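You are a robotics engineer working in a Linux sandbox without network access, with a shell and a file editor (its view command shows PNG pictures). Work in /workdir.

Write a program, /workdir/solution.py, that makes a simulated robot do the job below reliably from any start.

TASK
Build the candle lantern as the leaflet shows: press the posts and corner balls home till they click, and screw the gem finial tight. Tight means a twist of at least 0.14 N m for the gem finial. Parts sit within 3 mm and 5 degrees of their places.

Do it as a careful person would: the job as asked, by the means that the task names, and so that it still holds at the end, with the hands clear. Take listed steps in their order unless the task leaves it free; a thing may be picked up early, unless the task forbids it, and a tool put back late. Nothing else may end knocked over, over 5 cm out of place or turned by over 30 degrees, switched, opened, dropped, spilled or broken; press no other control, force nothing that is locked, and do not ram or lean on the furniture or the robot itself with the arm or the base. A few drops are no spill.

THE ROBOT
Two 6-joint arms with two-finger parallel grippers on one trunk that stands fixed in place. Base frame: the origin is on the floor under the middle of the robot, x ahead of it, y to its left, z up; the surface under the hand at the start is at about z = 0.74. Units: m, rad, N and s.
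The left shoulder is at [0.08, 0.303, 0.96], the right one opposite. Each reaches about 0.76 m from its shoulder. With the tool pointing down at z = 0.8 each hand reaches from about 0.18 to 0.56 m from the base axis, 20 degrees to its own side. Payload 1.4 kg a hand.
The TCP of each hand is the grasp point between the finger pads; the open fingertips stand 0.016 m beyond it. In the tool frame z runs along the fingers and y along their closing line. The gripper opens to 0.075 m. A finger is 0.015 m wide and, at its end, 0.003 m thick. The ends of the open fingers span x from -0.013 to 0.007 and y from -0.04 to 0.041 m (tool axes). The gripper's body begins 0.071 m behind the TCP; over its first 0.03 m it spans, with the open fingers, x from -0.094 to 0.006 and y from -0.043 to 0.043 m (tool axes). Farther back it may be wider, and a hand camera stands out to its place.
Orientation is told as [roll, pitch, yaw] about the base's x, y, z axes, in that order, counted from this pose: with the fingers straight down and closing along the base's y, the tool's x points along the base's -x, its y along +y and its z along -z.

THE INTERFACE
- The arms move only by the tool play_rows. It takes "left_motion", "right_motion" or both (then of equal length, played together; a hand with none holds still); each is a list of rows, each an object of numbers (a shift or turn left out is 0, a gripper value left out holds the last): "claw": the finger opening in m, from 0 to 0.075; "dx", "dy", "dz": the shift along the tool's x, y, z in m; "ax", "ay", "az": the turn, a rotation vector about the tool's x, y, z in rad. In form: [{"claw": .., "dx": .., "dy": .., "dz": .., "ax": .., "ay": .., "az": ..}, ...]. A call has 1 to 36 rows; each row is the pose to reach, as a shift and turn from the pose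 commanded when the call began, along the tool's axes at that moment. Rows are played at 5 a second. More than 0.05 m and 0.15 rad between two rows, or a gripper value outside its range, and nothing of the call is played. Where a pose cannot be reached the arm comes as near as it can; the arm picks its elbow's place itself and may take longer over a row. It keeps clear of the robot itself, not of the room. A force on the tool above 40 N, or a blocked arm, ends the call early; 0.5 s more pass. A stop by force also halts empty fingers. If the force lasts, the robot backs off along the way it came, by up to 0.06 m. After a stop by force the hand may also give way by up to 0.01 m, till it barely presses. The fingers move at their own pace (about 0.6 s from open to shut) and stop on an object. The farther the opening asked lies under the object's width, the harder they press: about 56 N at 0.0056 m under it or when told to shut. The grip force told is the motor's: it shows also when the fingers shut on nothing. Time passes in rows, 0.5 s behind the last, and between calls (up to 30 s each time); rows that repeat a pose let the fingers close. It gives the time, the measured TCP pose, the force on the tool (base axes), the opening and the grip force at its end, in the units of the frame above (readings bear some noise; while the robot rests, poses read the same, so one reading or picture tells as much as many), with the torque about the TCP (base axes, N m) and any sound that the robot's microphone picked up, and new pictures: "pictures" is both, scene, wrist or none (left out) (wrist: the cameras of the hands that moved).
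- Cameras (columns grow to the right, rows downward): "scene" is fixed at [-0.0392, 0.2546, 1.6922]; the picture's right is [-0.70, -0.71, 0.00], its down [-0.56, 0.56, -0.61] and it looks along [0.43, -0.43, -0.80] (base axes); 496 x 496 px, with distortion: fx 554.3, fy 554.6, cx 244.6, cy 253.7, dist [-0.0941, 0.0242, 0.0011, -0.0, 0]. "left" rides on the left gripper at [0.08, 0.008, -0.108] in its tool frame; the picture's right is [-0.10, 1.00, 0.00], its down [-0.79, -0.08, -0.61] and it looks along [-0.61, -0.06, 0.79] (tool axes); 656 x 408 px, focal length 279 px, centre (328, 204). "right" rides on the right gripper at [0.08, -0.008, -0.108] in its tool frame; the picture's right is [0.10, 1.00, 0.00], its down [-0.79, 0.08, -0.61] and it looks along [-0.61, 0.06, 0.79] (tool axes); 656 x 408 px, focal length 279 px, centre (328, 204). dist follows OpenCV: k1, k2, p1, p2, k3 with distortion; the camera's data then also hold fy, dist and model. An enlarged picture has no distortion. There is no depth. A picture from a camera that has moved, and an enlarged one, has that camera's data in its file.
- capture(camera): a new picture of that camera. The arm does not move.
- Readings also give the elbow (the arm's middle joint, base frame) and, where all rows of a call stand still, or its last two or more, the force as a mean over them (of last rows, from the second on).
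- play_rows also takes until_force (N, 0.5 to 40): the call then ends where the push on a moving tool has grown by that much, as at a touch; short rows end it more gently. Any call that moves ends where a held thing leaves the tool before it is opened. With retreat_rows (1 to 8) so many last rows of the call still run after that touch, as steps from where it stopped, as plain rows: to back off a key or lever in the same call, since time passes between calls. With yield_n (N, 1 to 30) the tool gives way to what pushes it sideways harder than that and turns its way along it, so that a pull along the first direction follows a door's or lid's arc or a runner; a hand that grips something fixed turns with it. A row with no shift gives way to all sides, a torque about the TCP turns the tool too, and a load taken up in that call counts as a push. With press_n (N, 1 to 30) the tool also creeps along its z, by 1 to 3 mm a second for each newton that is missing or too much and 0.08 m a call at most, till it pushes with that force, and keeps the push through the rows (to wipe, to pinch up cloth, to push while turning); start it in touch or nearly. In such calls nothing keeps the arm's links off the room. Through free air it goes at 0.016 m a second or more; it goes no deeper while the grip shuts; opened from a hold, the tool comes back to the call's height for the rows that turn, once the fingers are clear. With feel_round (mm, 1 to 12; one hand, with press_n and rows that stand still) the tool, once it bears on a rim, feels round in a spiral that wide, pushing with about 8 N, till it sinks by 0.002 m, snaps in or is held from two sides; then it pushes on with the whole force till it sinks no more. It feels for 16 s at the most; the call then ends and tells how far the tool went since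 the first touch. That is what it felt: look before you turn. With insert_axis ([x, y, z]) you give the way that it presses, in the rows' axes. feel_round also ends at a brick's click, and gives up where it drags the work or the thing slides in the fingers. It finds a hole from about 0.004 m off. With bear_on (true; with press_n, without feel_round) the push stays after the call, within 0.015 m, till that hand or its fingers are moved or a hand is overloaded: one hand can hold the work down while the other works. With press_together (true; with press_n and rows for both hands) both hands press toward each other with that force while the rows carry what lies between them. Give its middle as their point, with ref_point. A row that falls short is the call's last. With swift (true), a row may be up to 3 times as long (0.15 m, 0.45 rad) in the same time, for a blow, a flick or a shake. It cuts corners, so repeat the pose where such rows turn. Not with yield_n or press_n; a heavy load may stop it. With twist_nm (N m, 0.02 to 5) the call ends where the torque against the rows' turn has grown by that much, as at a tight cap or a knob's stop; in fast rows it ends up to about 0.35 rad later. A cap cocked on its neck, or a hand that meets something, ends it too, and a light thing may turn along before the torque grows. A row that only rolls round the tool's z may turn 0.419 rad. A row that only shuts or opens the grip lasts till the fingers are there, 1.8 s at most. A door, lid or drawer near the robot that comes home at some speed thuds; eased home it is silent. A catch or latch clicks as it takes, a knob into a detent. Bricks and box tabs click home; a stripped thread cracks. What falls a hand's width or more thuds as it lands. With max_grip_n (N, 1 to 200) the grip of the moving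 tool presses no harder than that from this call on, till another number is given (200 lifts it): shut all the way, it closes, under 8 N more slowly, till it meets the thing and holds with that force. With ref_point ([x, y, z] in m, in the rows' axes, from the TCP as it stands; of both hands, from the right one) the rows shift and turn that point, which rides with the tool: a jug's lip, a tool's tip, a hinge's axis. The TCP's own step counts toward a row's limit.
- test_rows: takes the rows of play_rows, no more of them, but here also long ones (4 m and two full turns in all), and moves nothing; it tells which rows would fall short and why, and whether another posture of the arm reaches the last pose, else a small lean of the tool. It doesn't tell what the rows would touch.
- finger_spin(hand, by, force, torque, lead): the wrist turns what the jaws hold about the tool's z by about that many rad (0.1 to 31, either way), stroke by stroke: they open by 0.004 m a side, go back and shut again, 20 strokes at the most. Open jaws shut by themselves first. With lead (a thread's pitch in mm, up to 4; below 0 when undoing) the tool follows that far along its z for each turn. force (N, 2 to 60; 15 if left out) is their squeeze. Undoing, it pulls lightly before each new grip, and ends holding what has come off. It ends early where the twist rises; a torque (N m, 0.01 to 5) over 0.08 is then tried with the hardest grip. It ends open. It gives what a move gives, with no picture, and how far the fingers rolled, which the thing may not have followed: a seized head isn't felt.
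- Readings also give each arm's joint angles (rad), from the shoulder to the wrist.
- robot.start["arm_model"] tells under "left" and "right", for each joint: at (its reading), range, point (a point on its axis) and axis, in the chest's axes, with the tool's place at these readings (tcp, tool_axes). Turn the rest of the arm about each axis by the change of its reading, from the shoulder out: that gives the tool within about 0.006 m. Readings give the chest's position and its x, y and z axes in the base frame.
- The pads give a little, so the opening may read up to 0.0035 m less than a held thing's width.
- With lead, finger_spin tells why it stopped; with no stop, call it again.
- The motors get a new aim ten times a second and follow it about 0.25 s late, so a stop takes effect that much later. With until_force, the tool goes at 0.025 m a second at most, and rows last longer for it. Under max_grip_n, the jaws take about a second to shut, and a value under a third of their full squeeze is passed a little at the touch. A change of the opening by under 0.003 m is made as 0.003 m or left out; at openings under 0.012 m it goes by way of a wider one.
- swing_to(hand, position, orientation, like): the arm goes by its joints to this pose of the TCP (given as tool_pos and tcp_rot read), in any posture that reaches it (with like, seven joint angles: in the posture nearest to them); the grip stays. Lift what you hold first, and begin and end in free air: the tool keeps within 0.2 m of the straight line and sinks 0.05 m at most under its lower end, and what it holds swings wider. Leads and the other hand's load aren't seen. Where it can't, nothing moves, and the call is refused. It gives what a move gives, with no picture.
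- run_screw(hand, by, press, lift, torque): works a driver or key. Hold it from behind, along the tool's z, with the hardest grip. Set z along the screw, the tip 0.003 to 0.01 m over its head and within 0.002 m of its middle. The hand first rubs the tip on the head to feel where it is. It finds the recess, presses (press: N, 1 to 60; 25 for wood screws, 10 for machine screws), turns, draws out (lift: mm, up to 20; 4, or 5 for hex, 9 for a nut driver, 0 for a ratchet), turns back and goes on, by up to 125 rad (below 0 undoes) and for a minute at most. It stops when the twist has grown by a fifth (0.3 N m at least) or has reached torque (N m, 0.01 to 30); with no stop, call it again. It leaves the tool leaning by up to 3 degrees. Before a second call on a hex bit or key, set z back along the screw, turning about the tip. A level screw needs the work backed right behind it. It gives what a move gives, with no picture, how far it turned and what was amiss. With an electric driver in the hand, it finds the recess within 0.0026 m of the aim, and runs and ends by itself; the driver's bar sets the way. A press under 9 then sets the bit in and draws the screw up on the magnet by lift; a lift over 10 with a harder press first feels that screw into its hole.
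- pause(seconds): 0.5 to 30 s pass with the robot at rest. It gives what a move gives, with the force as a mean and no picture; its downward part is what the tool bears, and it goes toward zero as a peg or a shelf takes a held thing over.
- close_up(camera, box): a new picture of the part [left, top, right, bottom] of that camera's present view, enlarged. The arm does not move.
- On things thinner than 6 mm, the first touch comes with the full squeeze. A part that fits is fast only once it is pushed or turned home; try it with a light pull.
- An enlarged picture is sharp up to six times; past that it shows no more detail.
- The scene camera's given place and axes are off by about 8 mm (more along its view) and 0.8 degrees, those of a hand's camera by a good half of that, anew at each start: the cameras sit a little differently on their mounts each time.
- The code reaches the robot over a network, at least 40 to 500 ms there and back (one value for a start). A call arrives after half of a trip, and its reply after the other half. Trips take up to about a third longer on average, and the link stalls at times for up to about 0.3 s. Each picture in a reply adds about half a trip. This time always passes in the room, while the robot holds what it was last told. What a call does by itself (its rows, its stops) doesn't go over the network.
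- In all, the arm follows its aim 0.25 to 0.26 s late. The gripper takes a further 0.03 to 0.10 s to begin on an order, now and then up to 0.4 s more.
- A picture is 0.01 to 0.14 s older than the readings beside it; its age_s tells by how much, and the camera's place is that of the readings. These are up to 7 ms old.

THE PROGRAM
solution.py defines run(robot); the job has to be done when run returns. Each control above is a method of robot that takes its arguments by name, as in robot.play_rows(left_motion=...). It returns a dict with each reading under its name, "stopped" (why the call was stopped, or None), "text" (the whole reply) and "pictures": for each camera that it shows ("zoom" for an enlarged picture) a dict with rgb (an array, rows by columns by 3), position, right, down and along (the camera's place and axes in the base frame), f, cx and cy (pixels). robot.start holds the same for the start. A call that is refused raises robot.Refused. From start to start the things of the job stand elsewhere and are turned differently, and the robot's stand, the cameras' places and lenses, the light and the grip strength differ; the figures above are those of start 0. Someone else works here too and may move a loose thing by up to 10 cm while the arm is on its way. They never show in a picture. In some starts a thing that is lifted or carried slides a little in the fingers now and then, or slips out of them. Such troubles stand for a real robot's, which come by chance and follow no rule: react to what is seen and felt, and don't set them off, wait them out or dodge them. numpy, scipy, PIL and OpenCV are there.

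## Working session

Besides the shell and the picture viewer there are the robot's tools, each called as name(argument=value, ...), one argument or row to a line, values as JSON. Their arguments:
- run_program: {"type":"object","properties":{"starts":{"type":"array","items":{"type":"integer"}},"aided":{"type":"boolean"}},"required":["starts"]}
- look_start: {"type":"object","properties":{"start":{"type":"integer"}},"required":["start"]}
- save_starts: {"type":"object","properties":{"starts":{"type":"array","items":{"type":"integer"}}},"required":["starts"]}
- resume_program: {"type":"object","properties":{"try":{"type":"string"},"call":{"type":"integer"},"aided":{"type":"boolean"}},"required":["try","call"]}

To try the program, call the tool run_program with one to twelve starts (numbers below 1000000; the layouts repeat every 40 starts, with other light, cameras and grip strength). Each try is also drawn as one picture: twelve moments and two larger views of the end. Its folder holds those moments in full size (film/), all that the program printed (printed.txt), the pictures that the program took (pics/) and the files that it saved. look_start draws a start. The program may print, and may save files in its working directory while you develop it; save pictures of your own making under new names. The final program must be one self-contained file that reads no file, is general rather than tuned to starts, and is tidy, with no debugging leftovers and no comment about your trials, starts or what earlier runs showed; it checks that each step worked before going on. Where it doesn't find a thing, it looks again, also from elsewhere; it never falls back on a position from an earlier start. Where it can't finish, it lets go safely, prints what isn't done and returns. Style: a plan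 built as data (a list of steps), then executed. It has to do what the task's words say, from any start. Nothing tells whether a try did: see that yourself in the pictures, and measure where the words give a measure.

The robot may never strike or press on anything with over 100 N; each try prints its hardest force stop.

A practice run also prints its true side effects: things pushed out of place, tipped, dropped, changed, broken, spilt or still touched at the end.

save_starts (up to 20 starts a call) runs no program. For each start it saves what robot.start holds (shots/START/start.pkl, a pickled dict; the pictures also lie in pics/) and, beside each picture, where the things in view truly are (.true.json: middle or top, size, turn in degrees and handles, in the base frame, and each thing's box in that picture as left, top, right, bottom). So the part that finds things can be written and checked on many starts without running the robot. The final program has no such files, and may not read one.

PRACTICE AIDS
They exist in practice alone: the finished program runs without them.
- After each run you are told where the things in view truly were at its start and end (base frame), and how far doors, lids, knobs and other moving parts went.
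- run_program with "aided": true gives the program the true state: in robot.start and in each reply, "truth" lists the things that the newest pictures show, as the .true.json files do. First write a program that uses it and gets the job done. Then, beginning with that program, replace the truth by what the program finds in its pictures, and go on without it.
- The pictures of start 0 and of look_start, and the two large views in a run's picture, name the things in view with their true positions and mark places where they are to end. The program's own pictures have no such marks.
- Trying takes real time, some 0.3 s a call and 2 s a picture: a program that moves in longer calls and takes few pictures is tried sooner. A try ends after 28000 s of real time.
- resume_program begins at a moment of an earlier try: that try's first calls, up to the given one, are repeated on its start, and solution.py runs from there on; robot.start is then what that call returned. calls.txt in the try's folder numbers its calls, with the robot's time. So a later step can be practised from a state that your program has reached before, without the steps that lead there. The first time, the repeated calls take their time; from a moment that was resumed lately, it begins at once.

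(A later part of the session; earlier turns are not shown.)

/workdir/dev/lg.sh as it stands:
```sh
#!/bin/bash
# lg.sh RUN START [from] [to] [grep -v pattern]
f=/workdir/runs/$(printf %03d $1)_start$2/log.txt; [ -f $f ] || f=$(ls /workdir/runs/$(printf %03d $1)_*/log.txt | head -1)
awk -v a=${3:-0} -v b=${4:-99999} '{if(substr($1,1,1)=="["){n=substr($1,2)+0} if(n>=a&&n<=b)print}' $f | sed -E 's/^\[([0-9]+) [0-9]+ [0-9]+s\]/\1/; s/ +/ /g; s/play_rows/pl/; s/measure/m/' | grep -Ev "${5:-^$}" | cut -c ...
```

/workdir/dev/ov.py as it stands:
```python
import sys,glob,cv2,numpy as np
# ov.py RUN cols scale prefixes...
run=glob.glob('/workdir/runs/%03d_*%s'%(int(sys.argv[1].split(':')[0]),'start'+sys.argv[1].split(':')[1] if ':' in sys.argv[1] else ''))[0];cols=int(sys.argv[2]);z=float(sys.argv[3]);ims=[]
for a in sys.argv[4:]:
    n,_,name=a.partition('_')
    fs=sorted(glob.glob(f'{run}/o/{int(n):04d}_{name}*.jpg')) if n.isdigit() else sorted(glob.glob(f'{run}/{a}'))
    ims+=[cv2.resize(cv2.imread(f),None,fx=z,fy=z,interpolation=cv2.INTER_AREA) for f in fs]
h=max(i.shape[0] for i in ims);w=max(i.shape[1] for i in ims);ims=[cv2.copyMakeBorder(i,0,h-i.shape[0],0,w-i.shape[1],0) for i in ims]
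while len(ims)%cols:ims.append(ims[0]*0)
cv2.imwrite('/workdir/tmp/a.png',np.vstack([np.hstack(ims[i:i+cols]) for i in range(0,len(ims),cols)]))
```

run_program(
  starts=[1,2,3,4,5,6],
)

```text
start 1: the program ran to its end; ended at 887 s after 1009 calls; force stops 0; side effects: none; picture: runs/023_start1/film.png
truly, at the start (base frame, m): lantern plinth middle [0.4, -0.217, 0.753], turned -141.0 degrees; mirror pane middle [0.356, 0.061, 0.797], turned -85.0 degrees; lattice pane middle [0.424, 0.067, 0.797], turned -85.0 degrees; lattice pane middle [0.492, 0.072, 0.797], turned -85.0 degrees; lattice pane middle [0.56, 0.078, 0.797], turned -85.0 degrees; candle cup middle [0.353, -0.395, 0.76], turned -90.0 degrees; battery candle middle [0.353, -0.475, 0.781], turned -90.0 degrees; top frame middle [0.503, -0.425, 0.759], turned -90.0 degrees; lantern roof middle [0.533, -0.562, 0.774], turned -90.0 degrees; grooved post middle [0.367, -0.058, 0.808], turned -85.0 degrees; grooved post middle [0.435, -0.053, 0.808], turned -85.0 degrees; grooved post middle [0.503, -0.047, 0.808], turned -85.0 degrees; grooved post middle [0.571, -0.042, 0.808], turned -85.0 degrees; gem finial middle [0.315, -0.529, 0.76], turned -54.0 degrees; corner ball middle [0.268, -0.476, 0.75], turned 72.0 degrees; corner ball middle [0.448, -0.644, 0.75], turned -109.0 degrees
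truly, at the end (base frame, m): lantern plinth middle [0.395, -0.214, 0.753], turned -143.0 degrees; mirror pane middle [0.435, -0.183, 0.809], turned 126.0 degrees; lattice pane middle [0.366, -0.174, 0.809], turned -143.0 degrees; lattice pane middle [0.426, -0.254, 0.809], turned -144.0 degrees; lattice pane middle [0.31, -0.056, 0.754], turned -83.0 degrees; candle cup middle [0.395, -0.215, 0.772], turned -69.0 degrees; battery candle middle [0.395, -0.214, 0.797], turned -45.0 degrees; top frame middle [0.503, -0.425, 0.759], turned -90.0 degrees; lantern roof middle [0.533, -0.562, 0.774], turned -90.0 degrees; grooved post middle [0.405, -0.144, 0.808], turned 126.0 degrees; grooved post middle [0.465, -0.224, 0.808], turned -52.0 degrees; grooved post middle [0.325, -0.203, 0.808], turned -54.0 degrees; grooved post middle [0.384, -0.284, 0.808], turned -53.0 degrees; gem finial middle [0.315, -0.529, 0.76], turned -54.0 degrees; corner ball middle [0.268, -0.476, 0.75], turned 72.0 degrees; corner ball middle [0.448, -0.644, 0.75], turned -109.0 degrees
STOP front lattice pane the pane 3 does not go home
calls 1009 done 10 409 pane 2 is not where it should be; 567 pane 3 does not go home; 603 pane 3 does not go home; 638 pane 3 does not go home; 668 pane 3 does not go home; 691 pane 3 does not go home; 775 pane 3 does not go home; 818 pane 3 does not go home; 850 pane 3 does not go home; 906 pane 3 does not go home; 944 pane 3 does not go home; 980 pane 3 does not go home; 1002 pane 3 does not go home

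start 2: the program ran to its end; ended at 164 s after 89 calls; force stops 0; side effects: none; picture: runs/023_start2/film.png
truly, at the start (base frame, m): lantern plinth middle [0.4, -0.069, 0.753], turned -82.0 degrees; mirror pane middle [0.326, 0.182, 0.797], turned -88.0 degrees; lattice pane middle [0.394, 0.184, 0.797], turned -88.0 degrees; lattice pane middle [0.462, 0.186, 0.797], turned -88.0 degrees; lattice pane middle [0.53, 0.188, 0.797], turned -88.0 degrees; candle cup middle [0.343, -0.502, 0.76], turned 61.0 degrees; battery candle middle [0.478, -0.48, 0.781], turned -25.0 degrees; top frame middle [0.48, -0.285, 0.759], turned 88.0 degrees; lantern roof middle [0.564, -0.488, 0.774], turned 5.0 degrees; grooved post middle [0.331, 0.062, 0.808], turned -88.0 degrees; grooved post middle [0.399, 0.064, 0.808], turned -88.0 degrees; grooved post middle [0.467, 0.066, 0.808], turned -88.0 degrees; grooved post middle [0.535, 0.068, 0.808], turned -88.0 degrees; gem finial middle [0.314, -0.419, 0.76], turned -87.0 degrees; corner ball middle [0.507, -0.398, 0.758], turned 72.0 degrees; corner ball middle [0.266, -0.358, 0.75], turned 103.0 degrees
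truly, at the end (base frame, m): lantern plinth middle [0.272, -0.095, 0.753], turned 62.0 degrees; mirror pane middle [0.326, 0.182, 0.797], turned -88.0 degrees; lattice pane middle [0.394, 0.184, 0.797], turned -88.0 degrees; lattice pane middle [0.462, 0.186, 0.797], turned -88.0 degrees; lattice pane middle [0.53, 0.188, 0.797], turned -88.0 degrees; candle cup middle [0.343, -0.502, 0.76], turned 61.0 degrees; battery candle middle [0.478, -0.48, 0.781], turned -25.0 degrees; top frame middle [0.48, -0.285, 0.759], turned 88.0 degrees; lantern roof middle [0.564, -0.488, 0.774], turned 5.0 degrees; grooved post middle [0.331, 0.062, 0.808], turned -88.0 degrees; grooved post middle [0.399, 0.064, 0.808], turned -88.0 degrees; grooved post middle [0.467, 0.066, 0.808], turned -88.0 degrees; grooved post middle [0.535, 0.068, 0.808], turned -88.0 degrees; gem finial middle [0.314, -0.419, 0.76], turned -87.0 degrees; corner ball middle [0.507, -0.398, 0.758], turned 72.0 degrees; corner ball middle [0.266, -0.358, 0.75], turned 103.0 degrees
                       ~~~~~~~~~~~^^^^^^^^^^^^^^^^^^^^^^^^^^^^^^^^
  File "solution.py", line 1950, in fit_in
    self.insert(fitting, step)
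    ~~~~~~~~~~~^^^^^^^^^^^^^^^
  File "solution.py", line 1886, in insert
    self.look(fitting.arm, [fitting.part], [fitting.mate])
    ~~~~~~~~~^^^^^^^^^^^^^^^^^^^^^^^^^^^^^^^^^^^^^^^^^^^^^
  File "solution.py", line 1386, in look
    else body.shape.corners)) for body in group]
         ^^^^^^^^^^
AttributeError: 'Belief' object has no attribute 'shape'

calls 89 done 0

start 3: the program ran to its end; ended at 1098 s after 918 calls; force stops 0; side effects: none; picture: runs/023_start3/film.png
truly, at the start (base frame, m): lantern plinth middle [0.377, -0.105, 0.753], turned 30.0 degrees; mirror pane middle [0.25, 0.169, 0.797], turned -90.0 degrees; lattice pane middle [0.318, 0.169, 0.797], turned -90.0 degrees; lattice pane middle [0.386, 0.17, 0.797], turned -90.0 degrees; lattice pane middle [0.454, 0.171, 0.797], turned -90.0 degrees; candle cup middle [0.248, -0.285, 0.76], turned -147.0 degrees; battery candle middle [0.241, -0.382, 0.781], turned -22.0 degrees; top frame middle [0.39, -0.297, 0.759], turned 76.0 degrees; lantern roof middle [0.463, -0.474, 0.774], turned -89.0 degrees; grooved post middle [0.253, 0.049, 0.808], turned -90.0 degrees; grooved post middle [0.321, 0.049, 0.808], turned -90.0 degrees; grooved post middle [0.389, 0.05, 0.808], turned -90.0 degrees; grooved post middle [0.457, 0.051, 0.808], turned -90.0 degrees; gem finial middle [0.221, -0.462, 0.76], turned -90.0 degrees; corner ball middle [0.35, -0.465, 0.758], turned 141.0 degrees; corner ball middle [0.305, -0.422, 0.758], turned -80.0 degrees
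truly, at the end (base frame, m): lantern plinth middle [0.377, -0.105, 0.753], turned 30.0 degrees; mirror pane middle [0.42, -0.08, 0.809], turned -60.0 degrees; lattice pane middle [0.351, -0.062, 0.809], turned -150.0 degrees; lattice pane middle [0.402, -0.148, 0.809], turned -150.0 degrees; lattice pane middle [0.334, -0.13, 0.809], turned -60.0 degrees; candle cup middle [0.376, -0.105, 0.772], turned 111.0 degrees; battery candle middle [0.375, -0.105, 0.797], turned -46.0 degrees; top frame middle [0.377, -0.105, 0.871], turned 30.0 degrees; lantern roof middle [0.377, -0.105, 0.895], turned -60.0 degrees; grooved post middle [0.445, -0.123, 0.808], turned -149.0 degrees; grooved post middle [0.359, -0.174, 0.808], turned -150.0 degrees; grooved post middle [0.308, -0.087, 0.808], turned -150.0 degrees; grooved post middle [0.395, -0.037, 0.808], turned -150.0 degrees; gem finial middle [0.221, -0.462, 0.76], turned -90.0 degrees; corner ball middle [0.358, -0.178, 0.885], turned 128.0 degrees; corner ball middle [0.305, -0.086, 0.885], turned 146.0 degrees
STOP gem finial on its stud the right arm finds no free way
calls 918 done 17 492 pane 3 does not go home; 668 hands cannot meet at ball 1; 746 ball 1 does not go home; 765 ball 1 does not go home; 783 ball 1 does not go home; 906 right arm finds no free way; 907 right arm finds no free way; 908 right arm finds no free way; 909 right arm finds no free way; 910 right arm finds no free way; 911 right arm finds no free way; 912 right arm finds no free way; 913 right arm finds

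start 4: the program ran to its end; ended at 116 s after 82 calls; force stops 0; side effects: none; picture: runs/023_start4/film.png
truly, at the start (base frame, m): lantern plinth middle [0.511, -0.227, 0.753], turned -9.0 degrees; mirror pane middle [0.333, 0.087, 0.797], turned -90.0 degrees; lattice pane middle [0.401, 0.087, 0.797], turned -90.0 degrees; lattice pane middle [0.469, 0.088, 0.797], turned -90.0 degrees; lattice pane middle [0.537, 0.088, 0.797], turned -90.0 degrees; candle cup middle [0.319, -0.394, 0.76], turned -111.0 degrees; battery candle middle [0.294, -0.47, 0.777], turned 43.0 degrees; top frame middle [0.504, -0.415, 0.759], turned -87.0 degrees; lantern roof middle [0.541, -0.55, 0.774], turned -87.0 degrees; grooved post middle [0.335, -0.033, 0.808], turned -90.0 degrees; grooved post middle [0.403, -0.033, 0.808], turned -90.0 degrees; grooved post middle [0.471, -0.032, 0.808], turned -90.0 degrees; grooved post middle [0.539, -0.032, 0.808], turned -90.0 degrees; gem finial middle [0.464, -0.53, 0.76], turned 70.0 degrees; corner ball middle [0.472, -0.591, 0.758], turned -165.0 degrees; corner ball middle [0.272, -0.566, 0.75], turned -1.0 degrees
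truly, at the end (base frame, m): lantern plinth middle [0.371, -0.255, 0.753], turned 179.0 degrees; mirror pane middle [0.333, 0.087, 0.797], turned -90.0 degrees; lattice pane middle [0.401, 0.087, 0.797], turned -90.0 degrees; lattice pane middle [0.469, 0.088, 0.797], turned -90.0 degrees; lattice pane middle [0.537, 0.088, 0.797], turned -90.0 degrees; candle cup middle [0.319, -0.394, 0.76], turned -111.0 degrees; battery candle middle [0.294, -0.47, 0.777], turned 43.0 degrees; top frame middle [0.504, -0.415, 0.759], turned -87.0 degrees; lantern roof middle [0.541, -0.55, 0.774], turned -87.0 degrees; grooved post middle [0.335, -0.033, 0.808], turned -90.0 degrees; grooved post middle [0.403, -0.033, 0.808], turned -90.0 degrees; grooved post middle [0.471, -0.032, 0.808], turned -90.0 degrees; grooved post middle [0.539, -0.032, 0.808], turned -90.0 degrees; gem finial middle [0.464, -0.53, 0.76], turned 70.0 degrees; corner ball middle [0.472, -0.591, 0.758], turned -165.0 degrees; corner ball middle [0.272, -0.566, 0.75], turned -1.0 degrees
                       ~~~~~~~~~~~^^^^^^^^^^^^^^^^^^^^^^^^^^^^^^^^
  File "solution.py", line 1950, in fit_in
    self.insert(fitting, step)
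    ~~~~~~~~~~~^^^^^^^^^^^^^^^
  File "solution.py", line 1886, in insert
    self.look(fitting.arm, [fitting.part], [fitting.mate])
    ~~~~~~~~~^^^^^^^^^^^^^^^^^^^^^^^^^^^^^^^^^^^^^^^^^^^^^
  File "solution.py", line 1386, in look
    else body.shape.corners)) for body in group]
         ^^^^^^^^^^
AttributeError: 'Belief' object has no attribute 'shape'

calls 82 done 0

start 5: the program ran to its end; ended at 270 s after 213 calls; force stops 0; side effects: none; picture: runs/023_start5/film.png
truly, at the start (base frame, m): lantern plinth middle [0.446, -0.132, 0.753], turned -7.0 degrees; mirror pane middle [0.227, 0.16, 0.797], turned -87.0 degrees; lattice pane middle [0.295, 0.164, 0.797], turned -87.0 degrees; lattice pane middle [0.363, 0.168, 0.797], turned -87.0 degrees; lattice pane middle [0.43, 0.172, 0.797], turned -87.0 degrees; candle cup middle [0.198, -0.252, 0.758], turned -41.0 degrees; battery candle middle [0.253, -0.375, 0.781], turned -90.0 degrees; top frame middle [0.403, -0.299, 0.759], turned -172.0 degrees; lantern roof middle [0.446, -0.46, 0.774], turned -176.0 degrees; grooved post middle [0.235, 0.04, 0.808], turned -87.0 degrees; grooved post middle [0.303, 0.044, 0.808], turned -87.0 degrees; grooved post middle [0.371, 0.048, 0.808], turned -87.0 degrees; grooved post middle [0.439, 0.052, 0.808], turned -87.0 degrees; gem finial middle [0.241, -0.446, 0.76], turned 83.0 degrees; corner ball middle [0.303, -0.437, 0.758], turned 127.0 degrees; corner ball middle [0.317, -0.504, 0.758], turned 11.0 degrees
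truly, at the end (base frame, m): lantern plinth middle [0.277, -0.096, 0.753], turned -163.0 degrees; mirror pane middle [0.227, 0.16, 0.797], turned -87.0 degrees; lattice pane middle [0.295, 0.164, 0.797], turned -87.0 degrees; lattice pane middle [0.363, 0.168, 0.797], turned -87.0 degrees; lattice pane middle [0.43, 0.172, 0.797], turned -87.0 degrees; candle cup middle [0.198, -0.252, 0.758], turned -41.0 degrees; battery candle middle [0.253, -0.375, 0.781], turned -90.0 degrees; top frame middle [0.399, -0.305, 0.759], turned -173.0 degrees; lantern roof middle [0.446, -0.46, 0.774], turned -176.0 degrees; grooved post middle [0.235, 0.04, 0.808], turned -87.0 degrees; grooved post middle [0.303, 0.044, 0.808], turned -87.0 degrees; grooved post middle [0.371, 0.048, 0.808], turned -87.0 degrees; grooved post middle [0.439, 0.052, 0.808], turned -87.0 degrees; gem finial middle [0.241, -0.446, 0.76], turned 83.0 degrees; corner ball middle [0.303, -0.437, 0.758], turned 127.0 degrees; corner ball middle [0.317, -0.504, 0.758], turned 11.0 degrees
STOP cup in the ring the cup is not where it should be
calls 213 done 1 71 cup is not where it should be; 83 cup is not where it should be; 95 cup is not where it should be; 107 cup is not where it should be; 122 cup is not where it should be; 134 cup is not where it should be; 146 cup is not where it should be; 158 cup is not where it should be; 170 cup is not where it should be; 182 cup is not where it should be; 194 cup is not where it should be; 212 cup is not whe

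start 6: the program ran to its end; ended at 126 s after 77 calls; force stops 0; side effects: none; picture: runs/023_start6/film.png
truly, at the start (base frame, m): lantern plinth middle [0.436, -0.208, 0.753], turned 13.0 degrees; mirror pane middle [0.341, 0.069, 0.797], turned -89.0 degrees; lattice pane middle [0.409, 0.071, 0.797], turned -89.0 degrees; lattice pane middle [0.477, 0.072, 0.797], turned -89.0 degrees; lattice pane middle [0.545, 0.073, 0.797], turned -89.0 degrees; candle cup middle [0.344, -0.387, 0.76], turned 77.0 degrees; battery candle middle [0.385, -0.463, 0.781], turned -78.0 degrees; top frame middle [0.504, -0.409, 0.759], turned 22.0 degrees; lantern roof middle [0.527, -0.634, 0.771], turned 98.0 degrees; grooved post middle [0.345, -0.051, 0.808], turned -89.0 degrees; grooved post middle [0.413, -0.049, 0.808], turned -89.0 degrees; grooved post middle [0.481, -0.048, 0.808], turned -89.0 degrees; grooved post middle [0.549, -0.047, 0.808], turned -89.0 degrees; gem finial middle [0.36, -0.549, 0.76], turned -117.0 degrees; corner ball middle [0.428, -0.601, 0.758], turned 139.0 degrees; corner ball middle [0.403, -0.53, 0.758], turned -90.0 degrees
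truly, at the end (base frame, m): lantern plinth middle [0.362, -0.222, 0.753], turned 0.0 degrees; mirror pane middle [0.341, 0.069, 0.797], turned -89.0 degrees; lattice pane middle [0.409, 0.071, 0.797], turned -89.0 degrees; lattice pane middle [0.477, 0.072, 0.797], turned -89.0 degrees; lattice pane middle [0.545, 0.073, 0.797], turned -89.0 degrees; candle cup middle [0.344, -0.387, 0.76], turned 77.0 degrees; battery candle middle [0.385, -0.463, 0.781], turned -78.0 degrees; top frame middle [0.504, -0.409, 0.759], turned 22.0 degrees; lantern roof middle [0.527, -0.634, 0.771], turned 98.0 degrees; grooved post middle [0.345, -0.051, 0.808], turned -89.0 degrees; grooved post middle [0.413, -0.049, 0.808], turned -89.0 degrees; grooved post middle [0.481, -0.048, 0.808], turned -89.0 degrees; grooved post middle [0.549, -0.047, 0.808], turned -89.0 degrees; gem finial middle [0.36, -0.549, 0.76], turned -117.0 degrees; corner ball middle [0.428, -0.601, 0.758], turned 139.0 degrees; corner ball middle [0.403, -0.53, 0.758], turned -90.0 degrees
                       ~~~~~~~~~~~^^^^^^^^^^^^^^^^^^^^^^^^^^^^^^^^
  File "solution.py", line 1950, in fit_in
    self.insert(fitting, step)
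    ~~~~~~~~~~~^^^^^^^^^^^^^^^
  File "solution.py", line 1886, in insert
    self.look(fitting.arm, [fitting.part], [fitting.mate])
    ~~~~~~~~~^^^^^^^^^^^^^^^^^^^^^^^^^^^^^^^^^^^^^^^^^^^^^
  File "solution.py", line 1386, in look
    else body.shape.corners)) for body in group]
         ^^^^^^^^^^
AttributeError: 'Belief' object has no attribute 'shape'

calls 77 done 0
```

```bash
cd /workdir; for s in 1 2 3 4 5 6; do grep -h "WORK PLACE" runs/023_start$s/log.txt; done; W=130 dev/lg.sh 23 2 56 100 'examine|   |TEXT| m . (left|right)' | head -50; W=130 dev/lg.sh 23 5 40 84 'TEXT| m . (left|right)| pl ' | tail -32
```

```text
[38 54 20s] WORK PLACE [0. 0. 0.] cost 11.1, staying 11.1
[61 117 38s] WORK PLACE [-0.12 -0.03  0.  ] cost 16.6, staying 52.5
[71 114 44s] WORK PLACE [0. 0. 0.] cost 15.4, staying 15.4
[52 71 38s] WORK PLACE [-0.16 -0.02  0.  ] cost 13.7, staying 103.8
[38 71 36s] WORK PLACE [-0.17  0.03  0.42] cost 17.0, staying 79.7
[46 82 26s] WORK PLACE [-0.09 -0.02 -0.21] cost 19.0, staying 78.7
56 m l plinth None sup 0.00 seen 0.00 surp -1 moved [0. 0. 0. 0. 0. 0.] z1.0
56 m l rack True sup 0.63 seen 0.33 surp 4 moved [-1.3 0.1 0.4 0.3 0.3 0. ] z1.0
56 m l tray True sup 0.56 seen 0.42 surp 5 moved [ 2.7 -27.7 -0.9 0.1 0. -0.1] z1.0
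58 pl l 12 [ 59.84 322.01 -40.14 -1.67 6. -27.97] F[2. 1. 2.] T[ 0.04 0.03 -0.01] w13.8 
59 pl r 7 [ 24.04 171.55 20.58 -1.52 4.31 7.31] F[-4. 2. -1.] T[-0.02 -0.01 0. ] w13.8 
60 m r plinth None sup 0.00 seen 0.00 surp -1 moved [ 0. 0. 0. -0. 0. -0.] z1.0
60 m r rack None sup 0.00 seen 0.00 surp -1 moved [0. 0. 0. 0. 0. 0.] z1.0
60 m r tray None sup 0.00 seen 0.00 surp -1 moved [ 0. -0. -0. -0. -0. 0.] z1.0
61 WORK PLACE [-0.12 -0.03 0. ] cost 16.6, staying 52.5
62 FETCH plinth right cost 2.2 tilt 0 [-0.5 0.87 37. ]
63 pl r 14 [257.68 237.26 174.18 -1.36 -2.25 -5.22] F[-2. -2. 0.] T[0. 0.04 0.04] w74.6 
64 m r plinth True sup 0.69 seen 0.80 surp 1 moved [-0.2 -0.9 -1.9 -0.2 0.1 0.1] z1.5
66 pl r 3 [-1.07 -2.9 16.81 0.2 -0.77 -0.1 ] F[1. 0. 1.] T[0. 0.03 0. ] w74.6 
67 pl r 1 [-1. -0.89 0.02 0.41 -0.02 0.04] F[ 1. -1. 1.] T[0. 0.04 0. ] w74.6 
68 pl r 1 [ 0.79 -1.05 -0. 0.3 0.27 -0.07] F[ 4. 3. -0.] T[-0.06 0. -0.09] w74.6 
69 m r plinth True sup 0.68 seen 0.79 surp 0 moved [ 0.3 -0.4 0.1 -0. -0. -0. ] z1.5
71 pl r 3 [ 0.66 0.39 22.76 -0.32 0.03 -0.14] F[4. 2. 1.] T[-0.08 0.08 0.04] w74.6 
72 pl r 2 [0. 0. 0. 0. 0. 0.] F[1. 0. 2.] T[-0.04 0.13 0. ] w63.2 
73 pl r 6 [ -0.4 0.71 -35.09 -0.04 -0.01 0. ] F[-4. -2. -3.] T[ 0.09 -0.02 -0.01] w63.2 
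74 m r plinth True sup 0.70 seen 0.65 surp 0 moved [ 0.2 -0.3 0.1 -0.1 -0.1 -0.1] z1.4
75 m r plinth True sup 0.70 seen 0.65 surp 0 moved [-0. 0. -0. 0. 0. -0.] z1.4
75 PLACE costs [0.2 0.22 0.31]
77 pl r 15 [ 48.87 -104.25 5.25 -1.53 -0.77 -90.16] F[ 0. 0. -1.] T[-0.03 0.02 -0.02] w63.2 
78 m r plinth True sup 0.67 seen 0.65 surp 0 moved [-0. 0. 0. 0. 0. 0.] z1.4
78 ALIGN [ 5.72 3.32 24.56 0.62 -1.22 -0.06]
79 pl r 4 [ 7.08 0.88 14.94 -0.3 1.48 -0.22] F[ 1. 1. -2.] T[-0.02 -0.05 -0.02] w63.2 
80 m r plinth True sup 0.67 seen 0.65 surp 0 moved [ 0. 0. 0. 0. -0. -0.] z1.4
80 ALIGN [-0.42 0.96 8.4 0.3 0.02 0.38]
81 pl r 3 [ 0.54 -0.02 10.79 0.28 0.11 0.18] {'until_force': 9} F[-3. -3. 1.] T[ 0.03 0.04 -0.01] w63.2 
81 DOWN [-0.23 0.23 0.47 0.01 -0.12 0.13]
82 m r plinth True sup 0.67 seen 0.65 surp 0 moved [-0. 0. 0. 0. -0. 0.] z1.4
82 Traceback (most recent call last):
 File "solution.py", line 2186, in run
 carry_out(S,step);S.done+=1
 ~~~~~~~~~^^^^^^^^
 File "solution.py", line 2064, in carry_out
 if step.skill(builder, step):
 ~~~~~~~~~~^^^^^^^^^^^^^^^
 File "solution.py", line 2022, in bring_near
 return self.target is None or self.fit_in(step, self.belief, self.target)
 ~~~~~~~~~~~^^^^^^^^^^^^^^^^^^^^^^^^^^^^^^^^
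 File "solution.py", line 1950, in fit_in
 self.insert(fitting, step)
 ~~~~~~~~~~~^^^^^^^^^^^^^^^
 File "solution.py", line 1886, in insert
 self.look(fitting.arm, [fitting.part], [fitting.mate])
 ~~~~~~~~~^^^^^^^^^^^^^^^^^^^^^^^^^^^^^^^^^^^^^^^^^^^^^
 File "solution.py", line 1386, in look
 else body.shape.corners)) for body in group]
 ^^^^^^^^^^
41 m r plinth True sup 0.71 seen 0.81 surp 7 moved [ 4.3 2.7 -2.2 -0.2 0. 0.4] z1.5
46 m r plinth True sup 0.71 seen 0.79 surp 3 moved [ 0.5 -1.7 -0.7 -0.1 0. -0.1] z1.4
51 m r plinth True sup 0.66 seen 0.78 surp 1 moved [ 0.5 -1.1 0.4 -0.1 -0.1 -0.2] z1.3
52 m r plinth True sup 0.66 seen 0.78 surp 0 moved [ 0. -0. 0.1 0. 0. 0. ] z1.3
52 PLACE costs [0.21 0.3 0.33]
55 m r plinth True sup 0.66 seen 0.78 surp 0 moved [-0. -0. 0. 0. 0. -0.] z1.3
55 ALIGN [ 4.97 -2.2 21.08 -0.5 -0.66 -0.31]
57 m r plinth True sup 0.66 seen 0.78 surp 0 moved [-0. -0. 0. 0. 0. -0.] z1.3
57 ALIGN [ 0.48 0.83 10.45 -0.1 -0.31 -0.16]
59 DOWN [ 0.17 1.12 -0.13 0.28 -0.21 0.25]
60 m r plinth True sup 0.65 seen 0.78 surp 0 moved [ 0. -0. 0. -0.1 -0.1 -0. ] z1.3
60 IN [-0.42 1.22 -0.53 0.15 -0.18 0.26]
63 m r plinth True sup 0.67 seen 0.80 surp 1 moved [-0.9 0.8 -1.2 -0.1 0.1 0.2] z1.5
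63 CHECKPOINT cup in the ring
64 FETCH cup right cost 16.9 tilt 11 [ 1.87 -0.5 22.8 ]
66 m r cup True sup 0.44 seen 0.88 surp 2 moved [ 1.6 -0.2 1.6 0.4 -0. -1.7] z4.0
69 m r cup False sup 0.30 seen 0.88 surp -1 moved [0. 0. 0. 0. 0. 0.] z3.9
71 TROUBLE cup in the ring : the cup is not where it should be
74 m r plinth True sup 0.66 seen 0.89 surp 1 moved [ 0.1 0.6 -0.6 -0. 0.1 0.2] z1.0
74 m r rack True sup 0.70 seen 0.48 surp 1 moved [ 1.1 -0.6 -0.1 -0.1 -0.1 -0.1] z1.0
74 m r tray True sup 0.71 seen 0.70 surp 1 moved [ 0.1 -0.4 1. -0.1 -0.1 0. ] z1.0
75 m r cup True sup 0.88 seen 0.89 surp 3 moved [ 0.1 1.2 0.7 0.3 0.1 -1.2] z4.5
76 FETCH cup right cost 16.8 tilt 10 [ 1.93 0. 22.8 ]
78 m r cup True sup 0.54 seen 0.88 surp 0 moved [ 0.3 0. 0.3 0.2 0. -0.7] z4.0
81 m r cup False sup 0.34 seen 0.88 surp -1 moved [ 0. 0. 0. -0. -0. 0.] z3.9
83 TROUBLE cup in the ring : the cup is not where it should be
```

```bash
cd /workdir; python dev/ov.py 23:5 2 0.8 66_cup 69_cup 75_cup 78_cup; cp tmp/a.png tmp/b.png;  W=130 dev/lg.sh 23 1 395 412 'TEXT| m . (left|right)|   '; W=130 dev/lg.sh 23 1 520 606 'TEXT| m . (left|right|post|plinth)|   ' | head -70
```

```text
395 m r pane 1 None sup 0.90 seen 0.05 surp -1 moved [-0. 0. 0. -0. 0. 0.] z1.7
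396 m r plinth True sup 0.77 seen 0.19 surp 1 moved [-0.2 -0.3 -0.5 -0. 0.1 0.1] z2.0
396 IN [ 0.56 0.22 0.17 -0.12 -0.1 0.03]
397 pl r 2 [0. 0. 0. 0. 0. 0.] F[-1. -0. 2.] T[-0.01 0.05 0.02] w10.1 
398 pl r 8 [-14.61 1.84 -60. 0.1 -0.03 -0.15] F[0. 1. 1.] T[-0.03 0.01 -0.04] w10.1 
399 m r plinth True sup 0.75 seen 0.20 surp 1 moved [-0.4 -1. -0.6 -0.1 0.1 -0. ] z2.5
400 m r pane 1 True sup 0.84 seen 0.30 surp 7 moved [ 0.4 1. 1. -1.9 3.1 0.2] z1.9
400 SEATED True [ 0.37 0.99 0.92 -1.88 3.14 0.24]
400 CHECKPOINT right lattice pane
401 FETCH pane 2 right cost 5.2 tilt 48 [ 8.87 0. 79.27]
402 pl r 11 [-225.86 76.31 122.99 -33.44 -22.19 -45.35] F[-11. -3. -1.] T[-0.07 -0.04 -0.02] w16.0 
403 m r pane 2 True sup 0.50 seen 0.69 surp 5 moved [-1.9 1.3 -1.3 0. -0. 3.5] z2.2
405 pl r 3 [ 3.29 1.07 21.77 -3.07 0.01 -1.98] F[-3. -2. 0.] T[-0.06 0.03 0. ] w16.0 
406 pl r 1 [ 0.1 -1.24 -0.19 -0.3 0.1 0.01] F[-9. -5. -1.] T[ 0.01 -0.05 -0.02] w16.0 
407 m r pane 2 False sup 0.41 seen 0.70 surp -1 moved [-0. -0. 0. 0. 0. 0.] z2.0
409 pl r 2 [ 0.44 0.39 -16.47 2.99 -0.35 2.37] F[ 4. 1. -0.] T[0.02 0.01 0.03] w16.0 
409 TROUBLE right lattice pane : the pane 2 is not where it should be
411 pl r 11 [ -10.1 126.42 -134.52 -9.27 53.53 -23.55] F[7. 6. 2.] T[ 0.03 0.04 -0.08] w16.0 
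412 m r plinth True sup 0.54 seen 0.19 surp 0 moved [-0.2 -0.2 -0.3 -0. 0. 0. ] z1.0
412 m r rack True sup 0.68 seen 0.74 surp 12 moved [-2.1 -0.2 1.1 0.3 -0.1 -2.5] z1.0
412 m r tray False sup 0.25 seen 0.55 surp -1 moved [ 0. 0. 0. 0. -0. -0.] z1.0
520 m l pane 3 True sup 0.70 seen 0.55 surp 0 moved [ 0. 0. 0. -0.1 -0.1 -0. ] z1.8
523 ALIGN [ 0.52 1.02 3.77 0.08 0.14 -0. ]
524 pl l 1 [ 0.67 -0.51 0.75 -0.1 -0.05 0.07] F[ 2. -2. 0.] T[ 0. 0.03 -0.02] w2.0 
525 m l pane 3 True sup 0.71 seen 0.55 surp 0 moved [-0.1 0.1 0. -0.1 -0. -0. ] z1.8
528 ALIGN [ 0.33 1.17 3.85 0.04 0.14 -0.02]
529 pl l 1 [-0.23 -0.94 0.29 -0.11 -0.01 0.08] F[-5. 10. -3.] T[-0.07 0.03 -0.04] w2.0 
530 pl l 4 [11.65 -0.84 9.79 0.17 0.11 -0.1 ] {'until_force': 9} F[-2. 4. -2.] T[-0.01 -0.03 0. ] w2.0 {'stopped': "stopped in row
531 pl l 13 [ 1.94 0.06 0.59 -0.02 0.33 0.05] F[-2. 5. -1.] T[-0.04 -0.01 -0.02] w2.0 
531 DOWN [-0.64 0.44 97.35 0.63 -0.01 -0.02]
532 m l pane 3 True sup 0.74 seen 0.55 surp 0 moved [-0. 0. 0. -0. -0. -0.] z1.8
534 pl l 2 [-6.11 -0.28 -3.29 0.16 -0.4 -0.16] F[ 0. 0. -2.] T[-0.05 0.02 0. ] w2.0 
535 m l pane 3 True sup 0.72 seen 0.55 surp 0 moved [-0. 0.1 0. -0. -0. -0. ] z1.8
538 ALIGN [ 0.41 0.72 5.78 0.38 -0.13 0.03]
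539 pl l 1 [-2.05 -0.32 -2.33 0.22 -0.1 -0.15] F[ 6. -12. 3.] T[ 0.1 0.02 -0.01] w2.0 
540 pl l 1 [ 0.3 -0.28 -0.43 0.31 0.02 -0.11] F[ 4. -10. 3.] T[ 0.06 0.02 -0.01] w2.0 
541 m l pane 3 True sup 0.76 seen 0.55 surp 0 moved [-0.1 0.1 -0. 0. 0. 0. ] z1.8
544 ALIGN [-1.32 0.74 8.29 0.33 0.17 -0.25]
545 pl l 1 [ 2.85 0.76 2.87 0.16 -0.09 -0.18] F[-4. 6. -3.] T[-0.12 0.02 0.05] w2.0 
546 pl l 1 [-0.46 0.44 0.66 -0.33 0.04 0.2 ] F[-2. 4. -2.] T[-0.03 0. 0. ] w2.0 
547 pl l 1 [ 2.97 0.7 2.73 -0.22 0.22 0.2 ] F[-6. 13. -4.] T[-0.09 -0.01 0.01] w2.0 
548 pl l 1 [ 0.03 1.29 0.05 -0.13 0.11 -0.05] F[-0. -1. -0.] T[0. 0.04 0.04] w2.0 
549 m l pane 3 True sup 0.72 seen 0.55 surp 0 moved [-0.1 0.2 -0. 0.1 0. -0. ] z1.8
552 ALIGN [-1.03 -0.85 7.23 -0.14 0.05 -0.24]
553 pl l 1 [ 2.36 0.88 1.98 -0.26 0.15 0.03] F[-1. 1. -1.] T[ 0.02 0.03 -0.03] w2.0 
554 m l pane 3 True sup 0.74 seen 0.55 surp 0 moved [-0.1 0.1 0. 0. 0. 0. ] z1.8
557 ALIGN [-0.09 0.52 5.77 0.15 -0.12 0.05]
558 pl l 3 [11.26 -0.19 9.45 0.21 0.03 -0.02] {'until_force': 9} F[-2. 1. -1.] T[-0.02 -0.02 0. ] w2.0 {'stopped': "stopped in row
559 pl l 3 [ 8.09 -0.4 8.07 0.21 -0.37 -0.03] {'until_force': 9} F[-2. 5. -1.] T[-0.03 -0.03 0.01] w2.0 {'stopped': "stopped in ro
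560 pl l 13 [ 1.93 0.06 0.59 -0.02 0.33 0.05] F[-2. 4. -3.] T[-0.06 -0.02 -0.02] w2.0 
560 DOWN [ 0.66 1.17 89.34 0.8 0.41 -0.06]
561 pl l 19 [76.65 -3.16 66.71 0.23 -0.76 -0.08] {'until_force': 9} F[ 2. -4. -0.] T[0.08 0.01 0. ] w2.0 {'stopped': "stopped in r
562 pl l 18 [67.26 -2.89 55.99 -0. -0.83 -0.22] {'until_force': 9} F[ 3. -7. 1.] T[0.03 0.03 0.02] w2.0 {'stopped': "stopped in ro
563 pl l 17 [64.33 -3.62 53.35 0.05 -0.83 -0.19] {'until_force': 9} F[ 3. -6. 2.] T[0.04 0.02 0.04] w2.0 {'stopped': "stopped in r
564 pl l 13 [ 1.95 0.07 0.56 -0.02 0.33 0.04] F[ 4. -6. 0.] T[0.03 0.08 0. ] w2.0 
564 DOWN [ 0.43 1.51 71.02 0.94 0.51 -0.23]
565 m l pane 3 True sup 0.70 seen 0.42 surp 0 moved [ 0.1 -0.1 0. -0.1 -0. -0. ] z1.8
566 IN [ 0.72 1.9 70.76 0.97 0.55 -0.32]
567 pl l 8 [-30.99 0.42 -27.21 0.01 -1.11 -0.25] F[-2. 3. -2.] T[-0.05 -0.04 -0.01] w2.0 
567 TROUBLE front lattice pane : the pane 3 does not go home
568 m l pane 3 True sup 0.73 seen 0.55 surp 0 moved [ 0. -0.1 0. -0.1 -0. 0. ] z1.8
568 PLACE costs [ 2.97 1000001.64]
570 pl l 3 [-5.11 -1.49 -3.48 -0.15 0.04 -0.1 ] F[-2. 5. -2.] T[-0.01 -0.02 -0.04] w2.0 
571 m l pane 3 True sup 0.72 seen 0.55 surp 0 moved [-0.2 0.3 -0.1 0.2 0.1 -0. ] z1.8
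574 ALIGN [ 2.85 -0.8 30.96 -0.53 -0.45 0.05]
575 pl l 5 [17.6 -1.78 12.6 0.18 0.8 0.14] F[ 3. -5. 0.] T[ 0.04 -0.02 0.04] w2.0 
576 m l pane 3 True sup 0.67 seen 0.55 surp 0 moved [-0.4 0.3 -0.1 0.1 0.2 0. ] z1.8
579 ALIGN [0.69 2.21 0.52 0.76 0.43 0.12]
580 pl l 1 [-3.54 -1.23 -2.9 0.2 -0.81 0.04] F[ 0. -0. -0.] T[-0.02 -0.03 -0.02] w2.0 
581 pl l 1 [-2.14 -0.85 -1.55 0.1 -0.64 0.1 ] F[-5. 9. -3.] T[-0.09 -0.04 -0.03] w2.0 
582 pl l 1 [-0.49 -0.04 0.54 0.02 -0.24 0.13] F[-0. 0. -1.] T[ 0.05 0.02 -0.05] w2.0 
583 pl l 1 [-0.34 0.83 0.41 -0.04 -0.12 0.09] F[-3. 5. -2.] T[0.02 0.01 0.01] w2.0 
584 m l pane 3 True sup 0.74 seen 0.55 surp 0 moved [ 0.3 -0.2 0.1 -0.2 -0.2 -0. ] z1.8
587 ALIGN [ 1.45 -0.93 6.32 -0.37 -0.54 0.03]
588 pl l 1 [ 1.84 -0.06 0.95 0.21 0.64 -0.08] F[-0. 2. -2.] T[ 0.02 -0.09 -0.03] w2.0 
589 pl l 1 [-0. 0.39 0.26 -0.14 0.52 -0.09] F[ 3. -6. 0.] T[0. 0.01 0.02] w2.0 
590 pl l 2 [ 4.23 -1.55 3.09 -0.04 0.53 -0.11] F[-3. 6. -2.] T[-0.03 -0.03 0.03] w2.0 
591 pl l 1 [ 0.45 0.68 -0.55 -0.17 0.02 -0.28] F[-4. 12. -3.] T[-0.12 0. -0.04] w2.0 
592 m l pane 3 True sup 0.68 seen 0.55 surp 0 moved [-0. 0. 0. -0. -0. -0.] z1.8
595 ALIGN [-1.45 0.41 4.64 0.17 0.28 0. ]
596 pl l 1 [-0.13 1.62 0.71 -0.08 -0.21 0.05] F[-0. 2. -0.] T[0. 0.04 0.01] w2.0 
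597 pl l 3 [ 9.97 -0.32 8.98 -0.03 -0.21 0.19] {'until_force': 9} F[-1. 4. -1.] T[-0.02 0.03 -0.03] w2.0 {'stopped': "stopped in r
598 pl l 13 [ 1.92 0.07 0.59 -0.02 0.33 0.05] F[-0. 2. -2.] T[ 0.01 -0.06 0.01] w2.0 
598 DOWN [ 0.3 1.82 93.39 0.71 0.32 0.26]
599 pl l 20 [76.6 -2.69 68.06 0.09 -0.78 0.13] {'until_force': 9} F[-3. 6. -2.] T[-0.01 -0.03 -0.05] w2.0 {'stopped': "stopped in 
600 pl l 13 [ 1.93 0.06 0.58 -0.02 0.33 0.05] F[-2. 4. -2.] T[-0.08 -0.02 -0.02] w2.0 
600 DOWN [-0.83 1.73 85.49 0.96 0.38 -0.03]
601 m l pane 3 True sup 0.65 seen 0.52 surp 0 moved [ 0.1 -0.1 0. -0.1 -0.1 -0. ] z1.8
602 IN [-0.64 2.17 85.85 1. 0.31 -0.03]
603 pl l 6 [-21.37 1.31 -17.23 0.24 -1.01 -0.22] F[ 4. -8. 0.] T[-0.06 -0.05 -0.04] w2.0 
603 TROUBLE front lattice pane : the pane 3 does not go home
```

View /workdir/tmp/b.png

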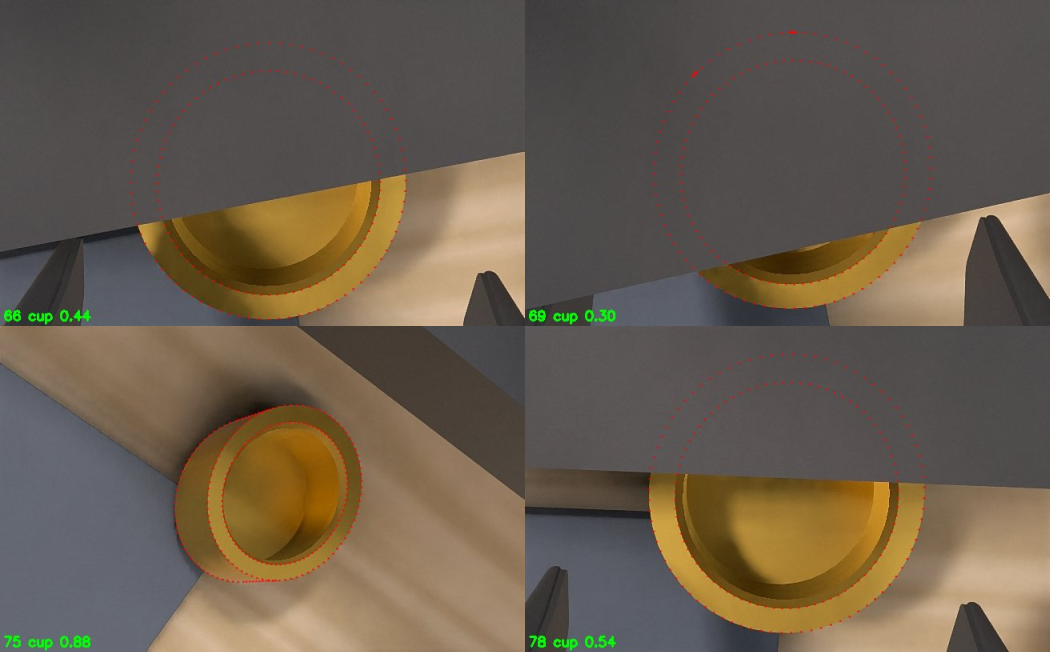

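```bash
cd /workdir; W=150 dev/lg.sh 23 3 720 800 'TEXT| m . (left|right|post|plinth|frame)|   | pl ' | head -48;  W=150 dev/lg.sh 23 3 898 906 'TEXT|   '; python dev/ov.py 23:1 2 0.8 403_pane 407_pane 400_pane 395_pane
```

```text
721 DOWN [ 2.31 1.48 9.45 0.42 -0.32 -0.37]
722 m r ball 1 True sup 0.88 seen 0.65 surp 0 moved [-0. -0. 0. -0.2 0.2 -0. ] z4.5
725 m r ball 1 True sup 0.84 seen 0.64 surp 0 moved [ 0. -0. -0. -0.1 0.1 0. ] z4.5
726 ALIGN [ 1.6 0.35 5.49 -0.37 0.5 -0.23]
731 m r ball 1 True sup 0.87 seen 0.63 surp 0 moved [-0. -0. 0. -0.2 0. 0.1] z4.5
732 ALIGN [ 0.61 -0.92 9.48 -0.23 -0.09 0.08]
735 m r ball 1 True sup 0.87 seen 0.63 surp 0 moved [-0. -0. 0. -0.1 0. 0. ] z4.5
736 ALIGN [-0.32 -0.58 4.49 0.04 0.07 0.15]
738 DOWN [-1.55 -0.64 2.89 0.05 0.04 -0.67]
740 DOWN [-1.38 -0.76 2.7 0.01 0.26 -0.43]
741 PUSHED 12 [-1.86 0.27 2.72 -0.19 0.44 -0.56] 
742 PUSHED 20 [-1.83 0.49 2.08 -0.55 0.63 -0.84] 
743 PUSHED 28 [-1.3 0.14 2.32 -0.79 0.62 -1.18] 
744 m r ball 1 True sup 0.91 seen 0.63 surp 0 moved [-0. 0. 0.1 -0.1 0.3 -0.1] z4.5
745 IN [-1.22 -0.58 2.07 -1.13 0.97 -1.09]
746 TROUBLE near left ball : the ball 1 does not go home
747 m r ball 1 True sup 0.89 seen 0.63 surp 0 moved [ 0. 0. 0. -0.1 0.2 -0.1] z4.5
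747 PLACE costs [2.24 2.29 2.3 ]
750 m r ball 1 True sup 0.85 seen 0.63 surp 0 moved [ 0. -0. -0. 0. 0.1 -0. ] z4.5
751 ALIGN [ 0.14 -0.66 23.03 0.82 -0.42 0.33]
753 m r ball 1 True sup 0.80 seen 0.63 surp 0 moved [ 0.1 0. -0.1 -0.2 0.3 0.2] z4.5
754 ALIGN [-0.57 -0.12 10.33 -0.24 0.44 0.23]
757 DOWN [-1.53 0.7 2.39 -0.33 0. -0.18]
759 DOWN [-1.02 0.24 2.33 -0.48 -0.04 -0.24]
760 PUSHED 12 [-1.66 0.75 2.43 -0.43 -0.23 -0.41] 
761 PUSHED 20 [-0.12 -0.41 2.18 -0.6 -0.64 -0.61] 
762 PUSHED 28 [ 0.79 0.23 1.55 -0.45 -0.78 -0.68] 
763 m r ball 1 True sup 0.88 seen 0.64 surp 4 moved [-0. 0. 0.3 -0.2 -0. 0.2] z4.5
764 IN [-0.15 0.52 1.74 -0.7 -0.65 -0.33]
765 TROUBLE near left ball : the ball 1 does not go home
766 m r ball 1 True sup 0.80 seen 0.63 surp 1 moved [ 0.1 0. 0.2 -0.3 0. 0.3] z4.5
766 PLACE costs [3.06 3.06 3.07]
769 m r ball 1 True sup 0.83 seen 0.65 surp 0 moved [-0.1 -0.1 0.1 -0. -0.1 0.1] z4.5
770 ALIGN [ 0.48 1.74 21.18 -0.01 -0.15 0.55]
772 m r ball 1 True sup 0.88 seen 0.65 surp 0 moved [-0. -0. 0. 0.1 -0.2 0.1] z4.5
773 ALIGN [-0.56 0.38 9.63 0.24 -0.4 0.53]
775 DOWN [-0.47 -0.45 3.4 0.38 0.03 -0.11]
777 DOWN [-0.14 -0.6 2.89 0.54 0.19 -0.13]
778 PUSHED 12 [-0.62 0.23 2.78 0.7 0.57 -0.05] 
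779 PUSHED 20 [-0.11 -0.29 2.4 0.71 0.72 -0.26] 
780 PUSHED 28 [-0.28 -0.65 2.24 0.64 1.04 -0.3 ] 
781 m r ball 1 True sup 0.90 seen 0.64 surp 0 moved [-0. -0. 0. -0. -0. 0.1] z4.5
782 IN [-0.04 -0. 2.58 0.63 0.96 -0.05]
783 TROUBLE near left ball : the ball 1 does not go home
784 m r ball 1 True sup 0.84 seen 0.66 surp 0 moved [-0. -0. 0. -0. -0.1 0. ] z4.5
784 PLACE costs [1000000.26 1000000.26 1000000.26]
787 m r ball 1 True sup 0.83 seen 0.63 surp 2 moved [ 0.1 0.4 -0.1 0. -0.1 -0.1] z4.5
789 m l ball 1 True sup 0.74 seen 0.72 surp 16 moved [ 1.8 -0.2 -1.7 9.4 4.5 -8.4] z4.5
898 m r frame True sup 0.85 seen 0.39 surp 0 moved [ 0.1 -0.3 -0.1 0. 0. -0.1] z1.8
898 ALIGN [-0.06 -0.21 9.23 -0.45 -0.01 0.08]
899 pl r 4 [ 5.17 -0.38 18.36 -0.33 -0.11 0.02] {'until_force': 9} F[2. 0. 2.] T[ 0.08 0.01 -0.01] w29.1 
899 DOWN [-0.32 0.84 -0.36 -0.35 -0.07 0.11]
900 m r roof True sup 0.87 seen 0.66 surp 0 moved [-0. -0. -0. -0. 0. 0.] z2.6
901 m r frame True sup 0.87 seen 0.33 surp 0 moved [-0.1 0.5 0. 0. 0. 0. ] z1.7
901 IN [-0.16 -0.05 -0.37 -0.46 0. 0.04]
902 pl r 2 [0. 0. 0. 0. 0. 0.] F[2. 1. 2.] T[-0.03 0. 0. ] w37.0 
903 pl r 5 [ -5.76 2.69 -39.3 -0.14 0.01 -0.08] F[ 0. -0. -2.] T[ 0.05 -0.08 -0.03] w37.0 
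904 m r frame True sup 0.88 seen 0.38 surp 0 moved [ 0.2 0.2 0.1 0. -0. -0. ] z1.9
905 m r roof True sup 0.80 seen 0.83 surp 0 moved [-0.3 -0.1 -0.4 -0.1 0.1 0.1] z2.9
905 SEATED True [-0.34 -0.13 -0.36 -0.09 0.14 0.1 ]
905 CHECKPOINT gem finial on its stud
906 FETCH finial right cost 1.8 tilt 0 [ 0.71 0.71 21. ]
906 TROUBLE gem finial on its stud : the right arm finds no free way
```

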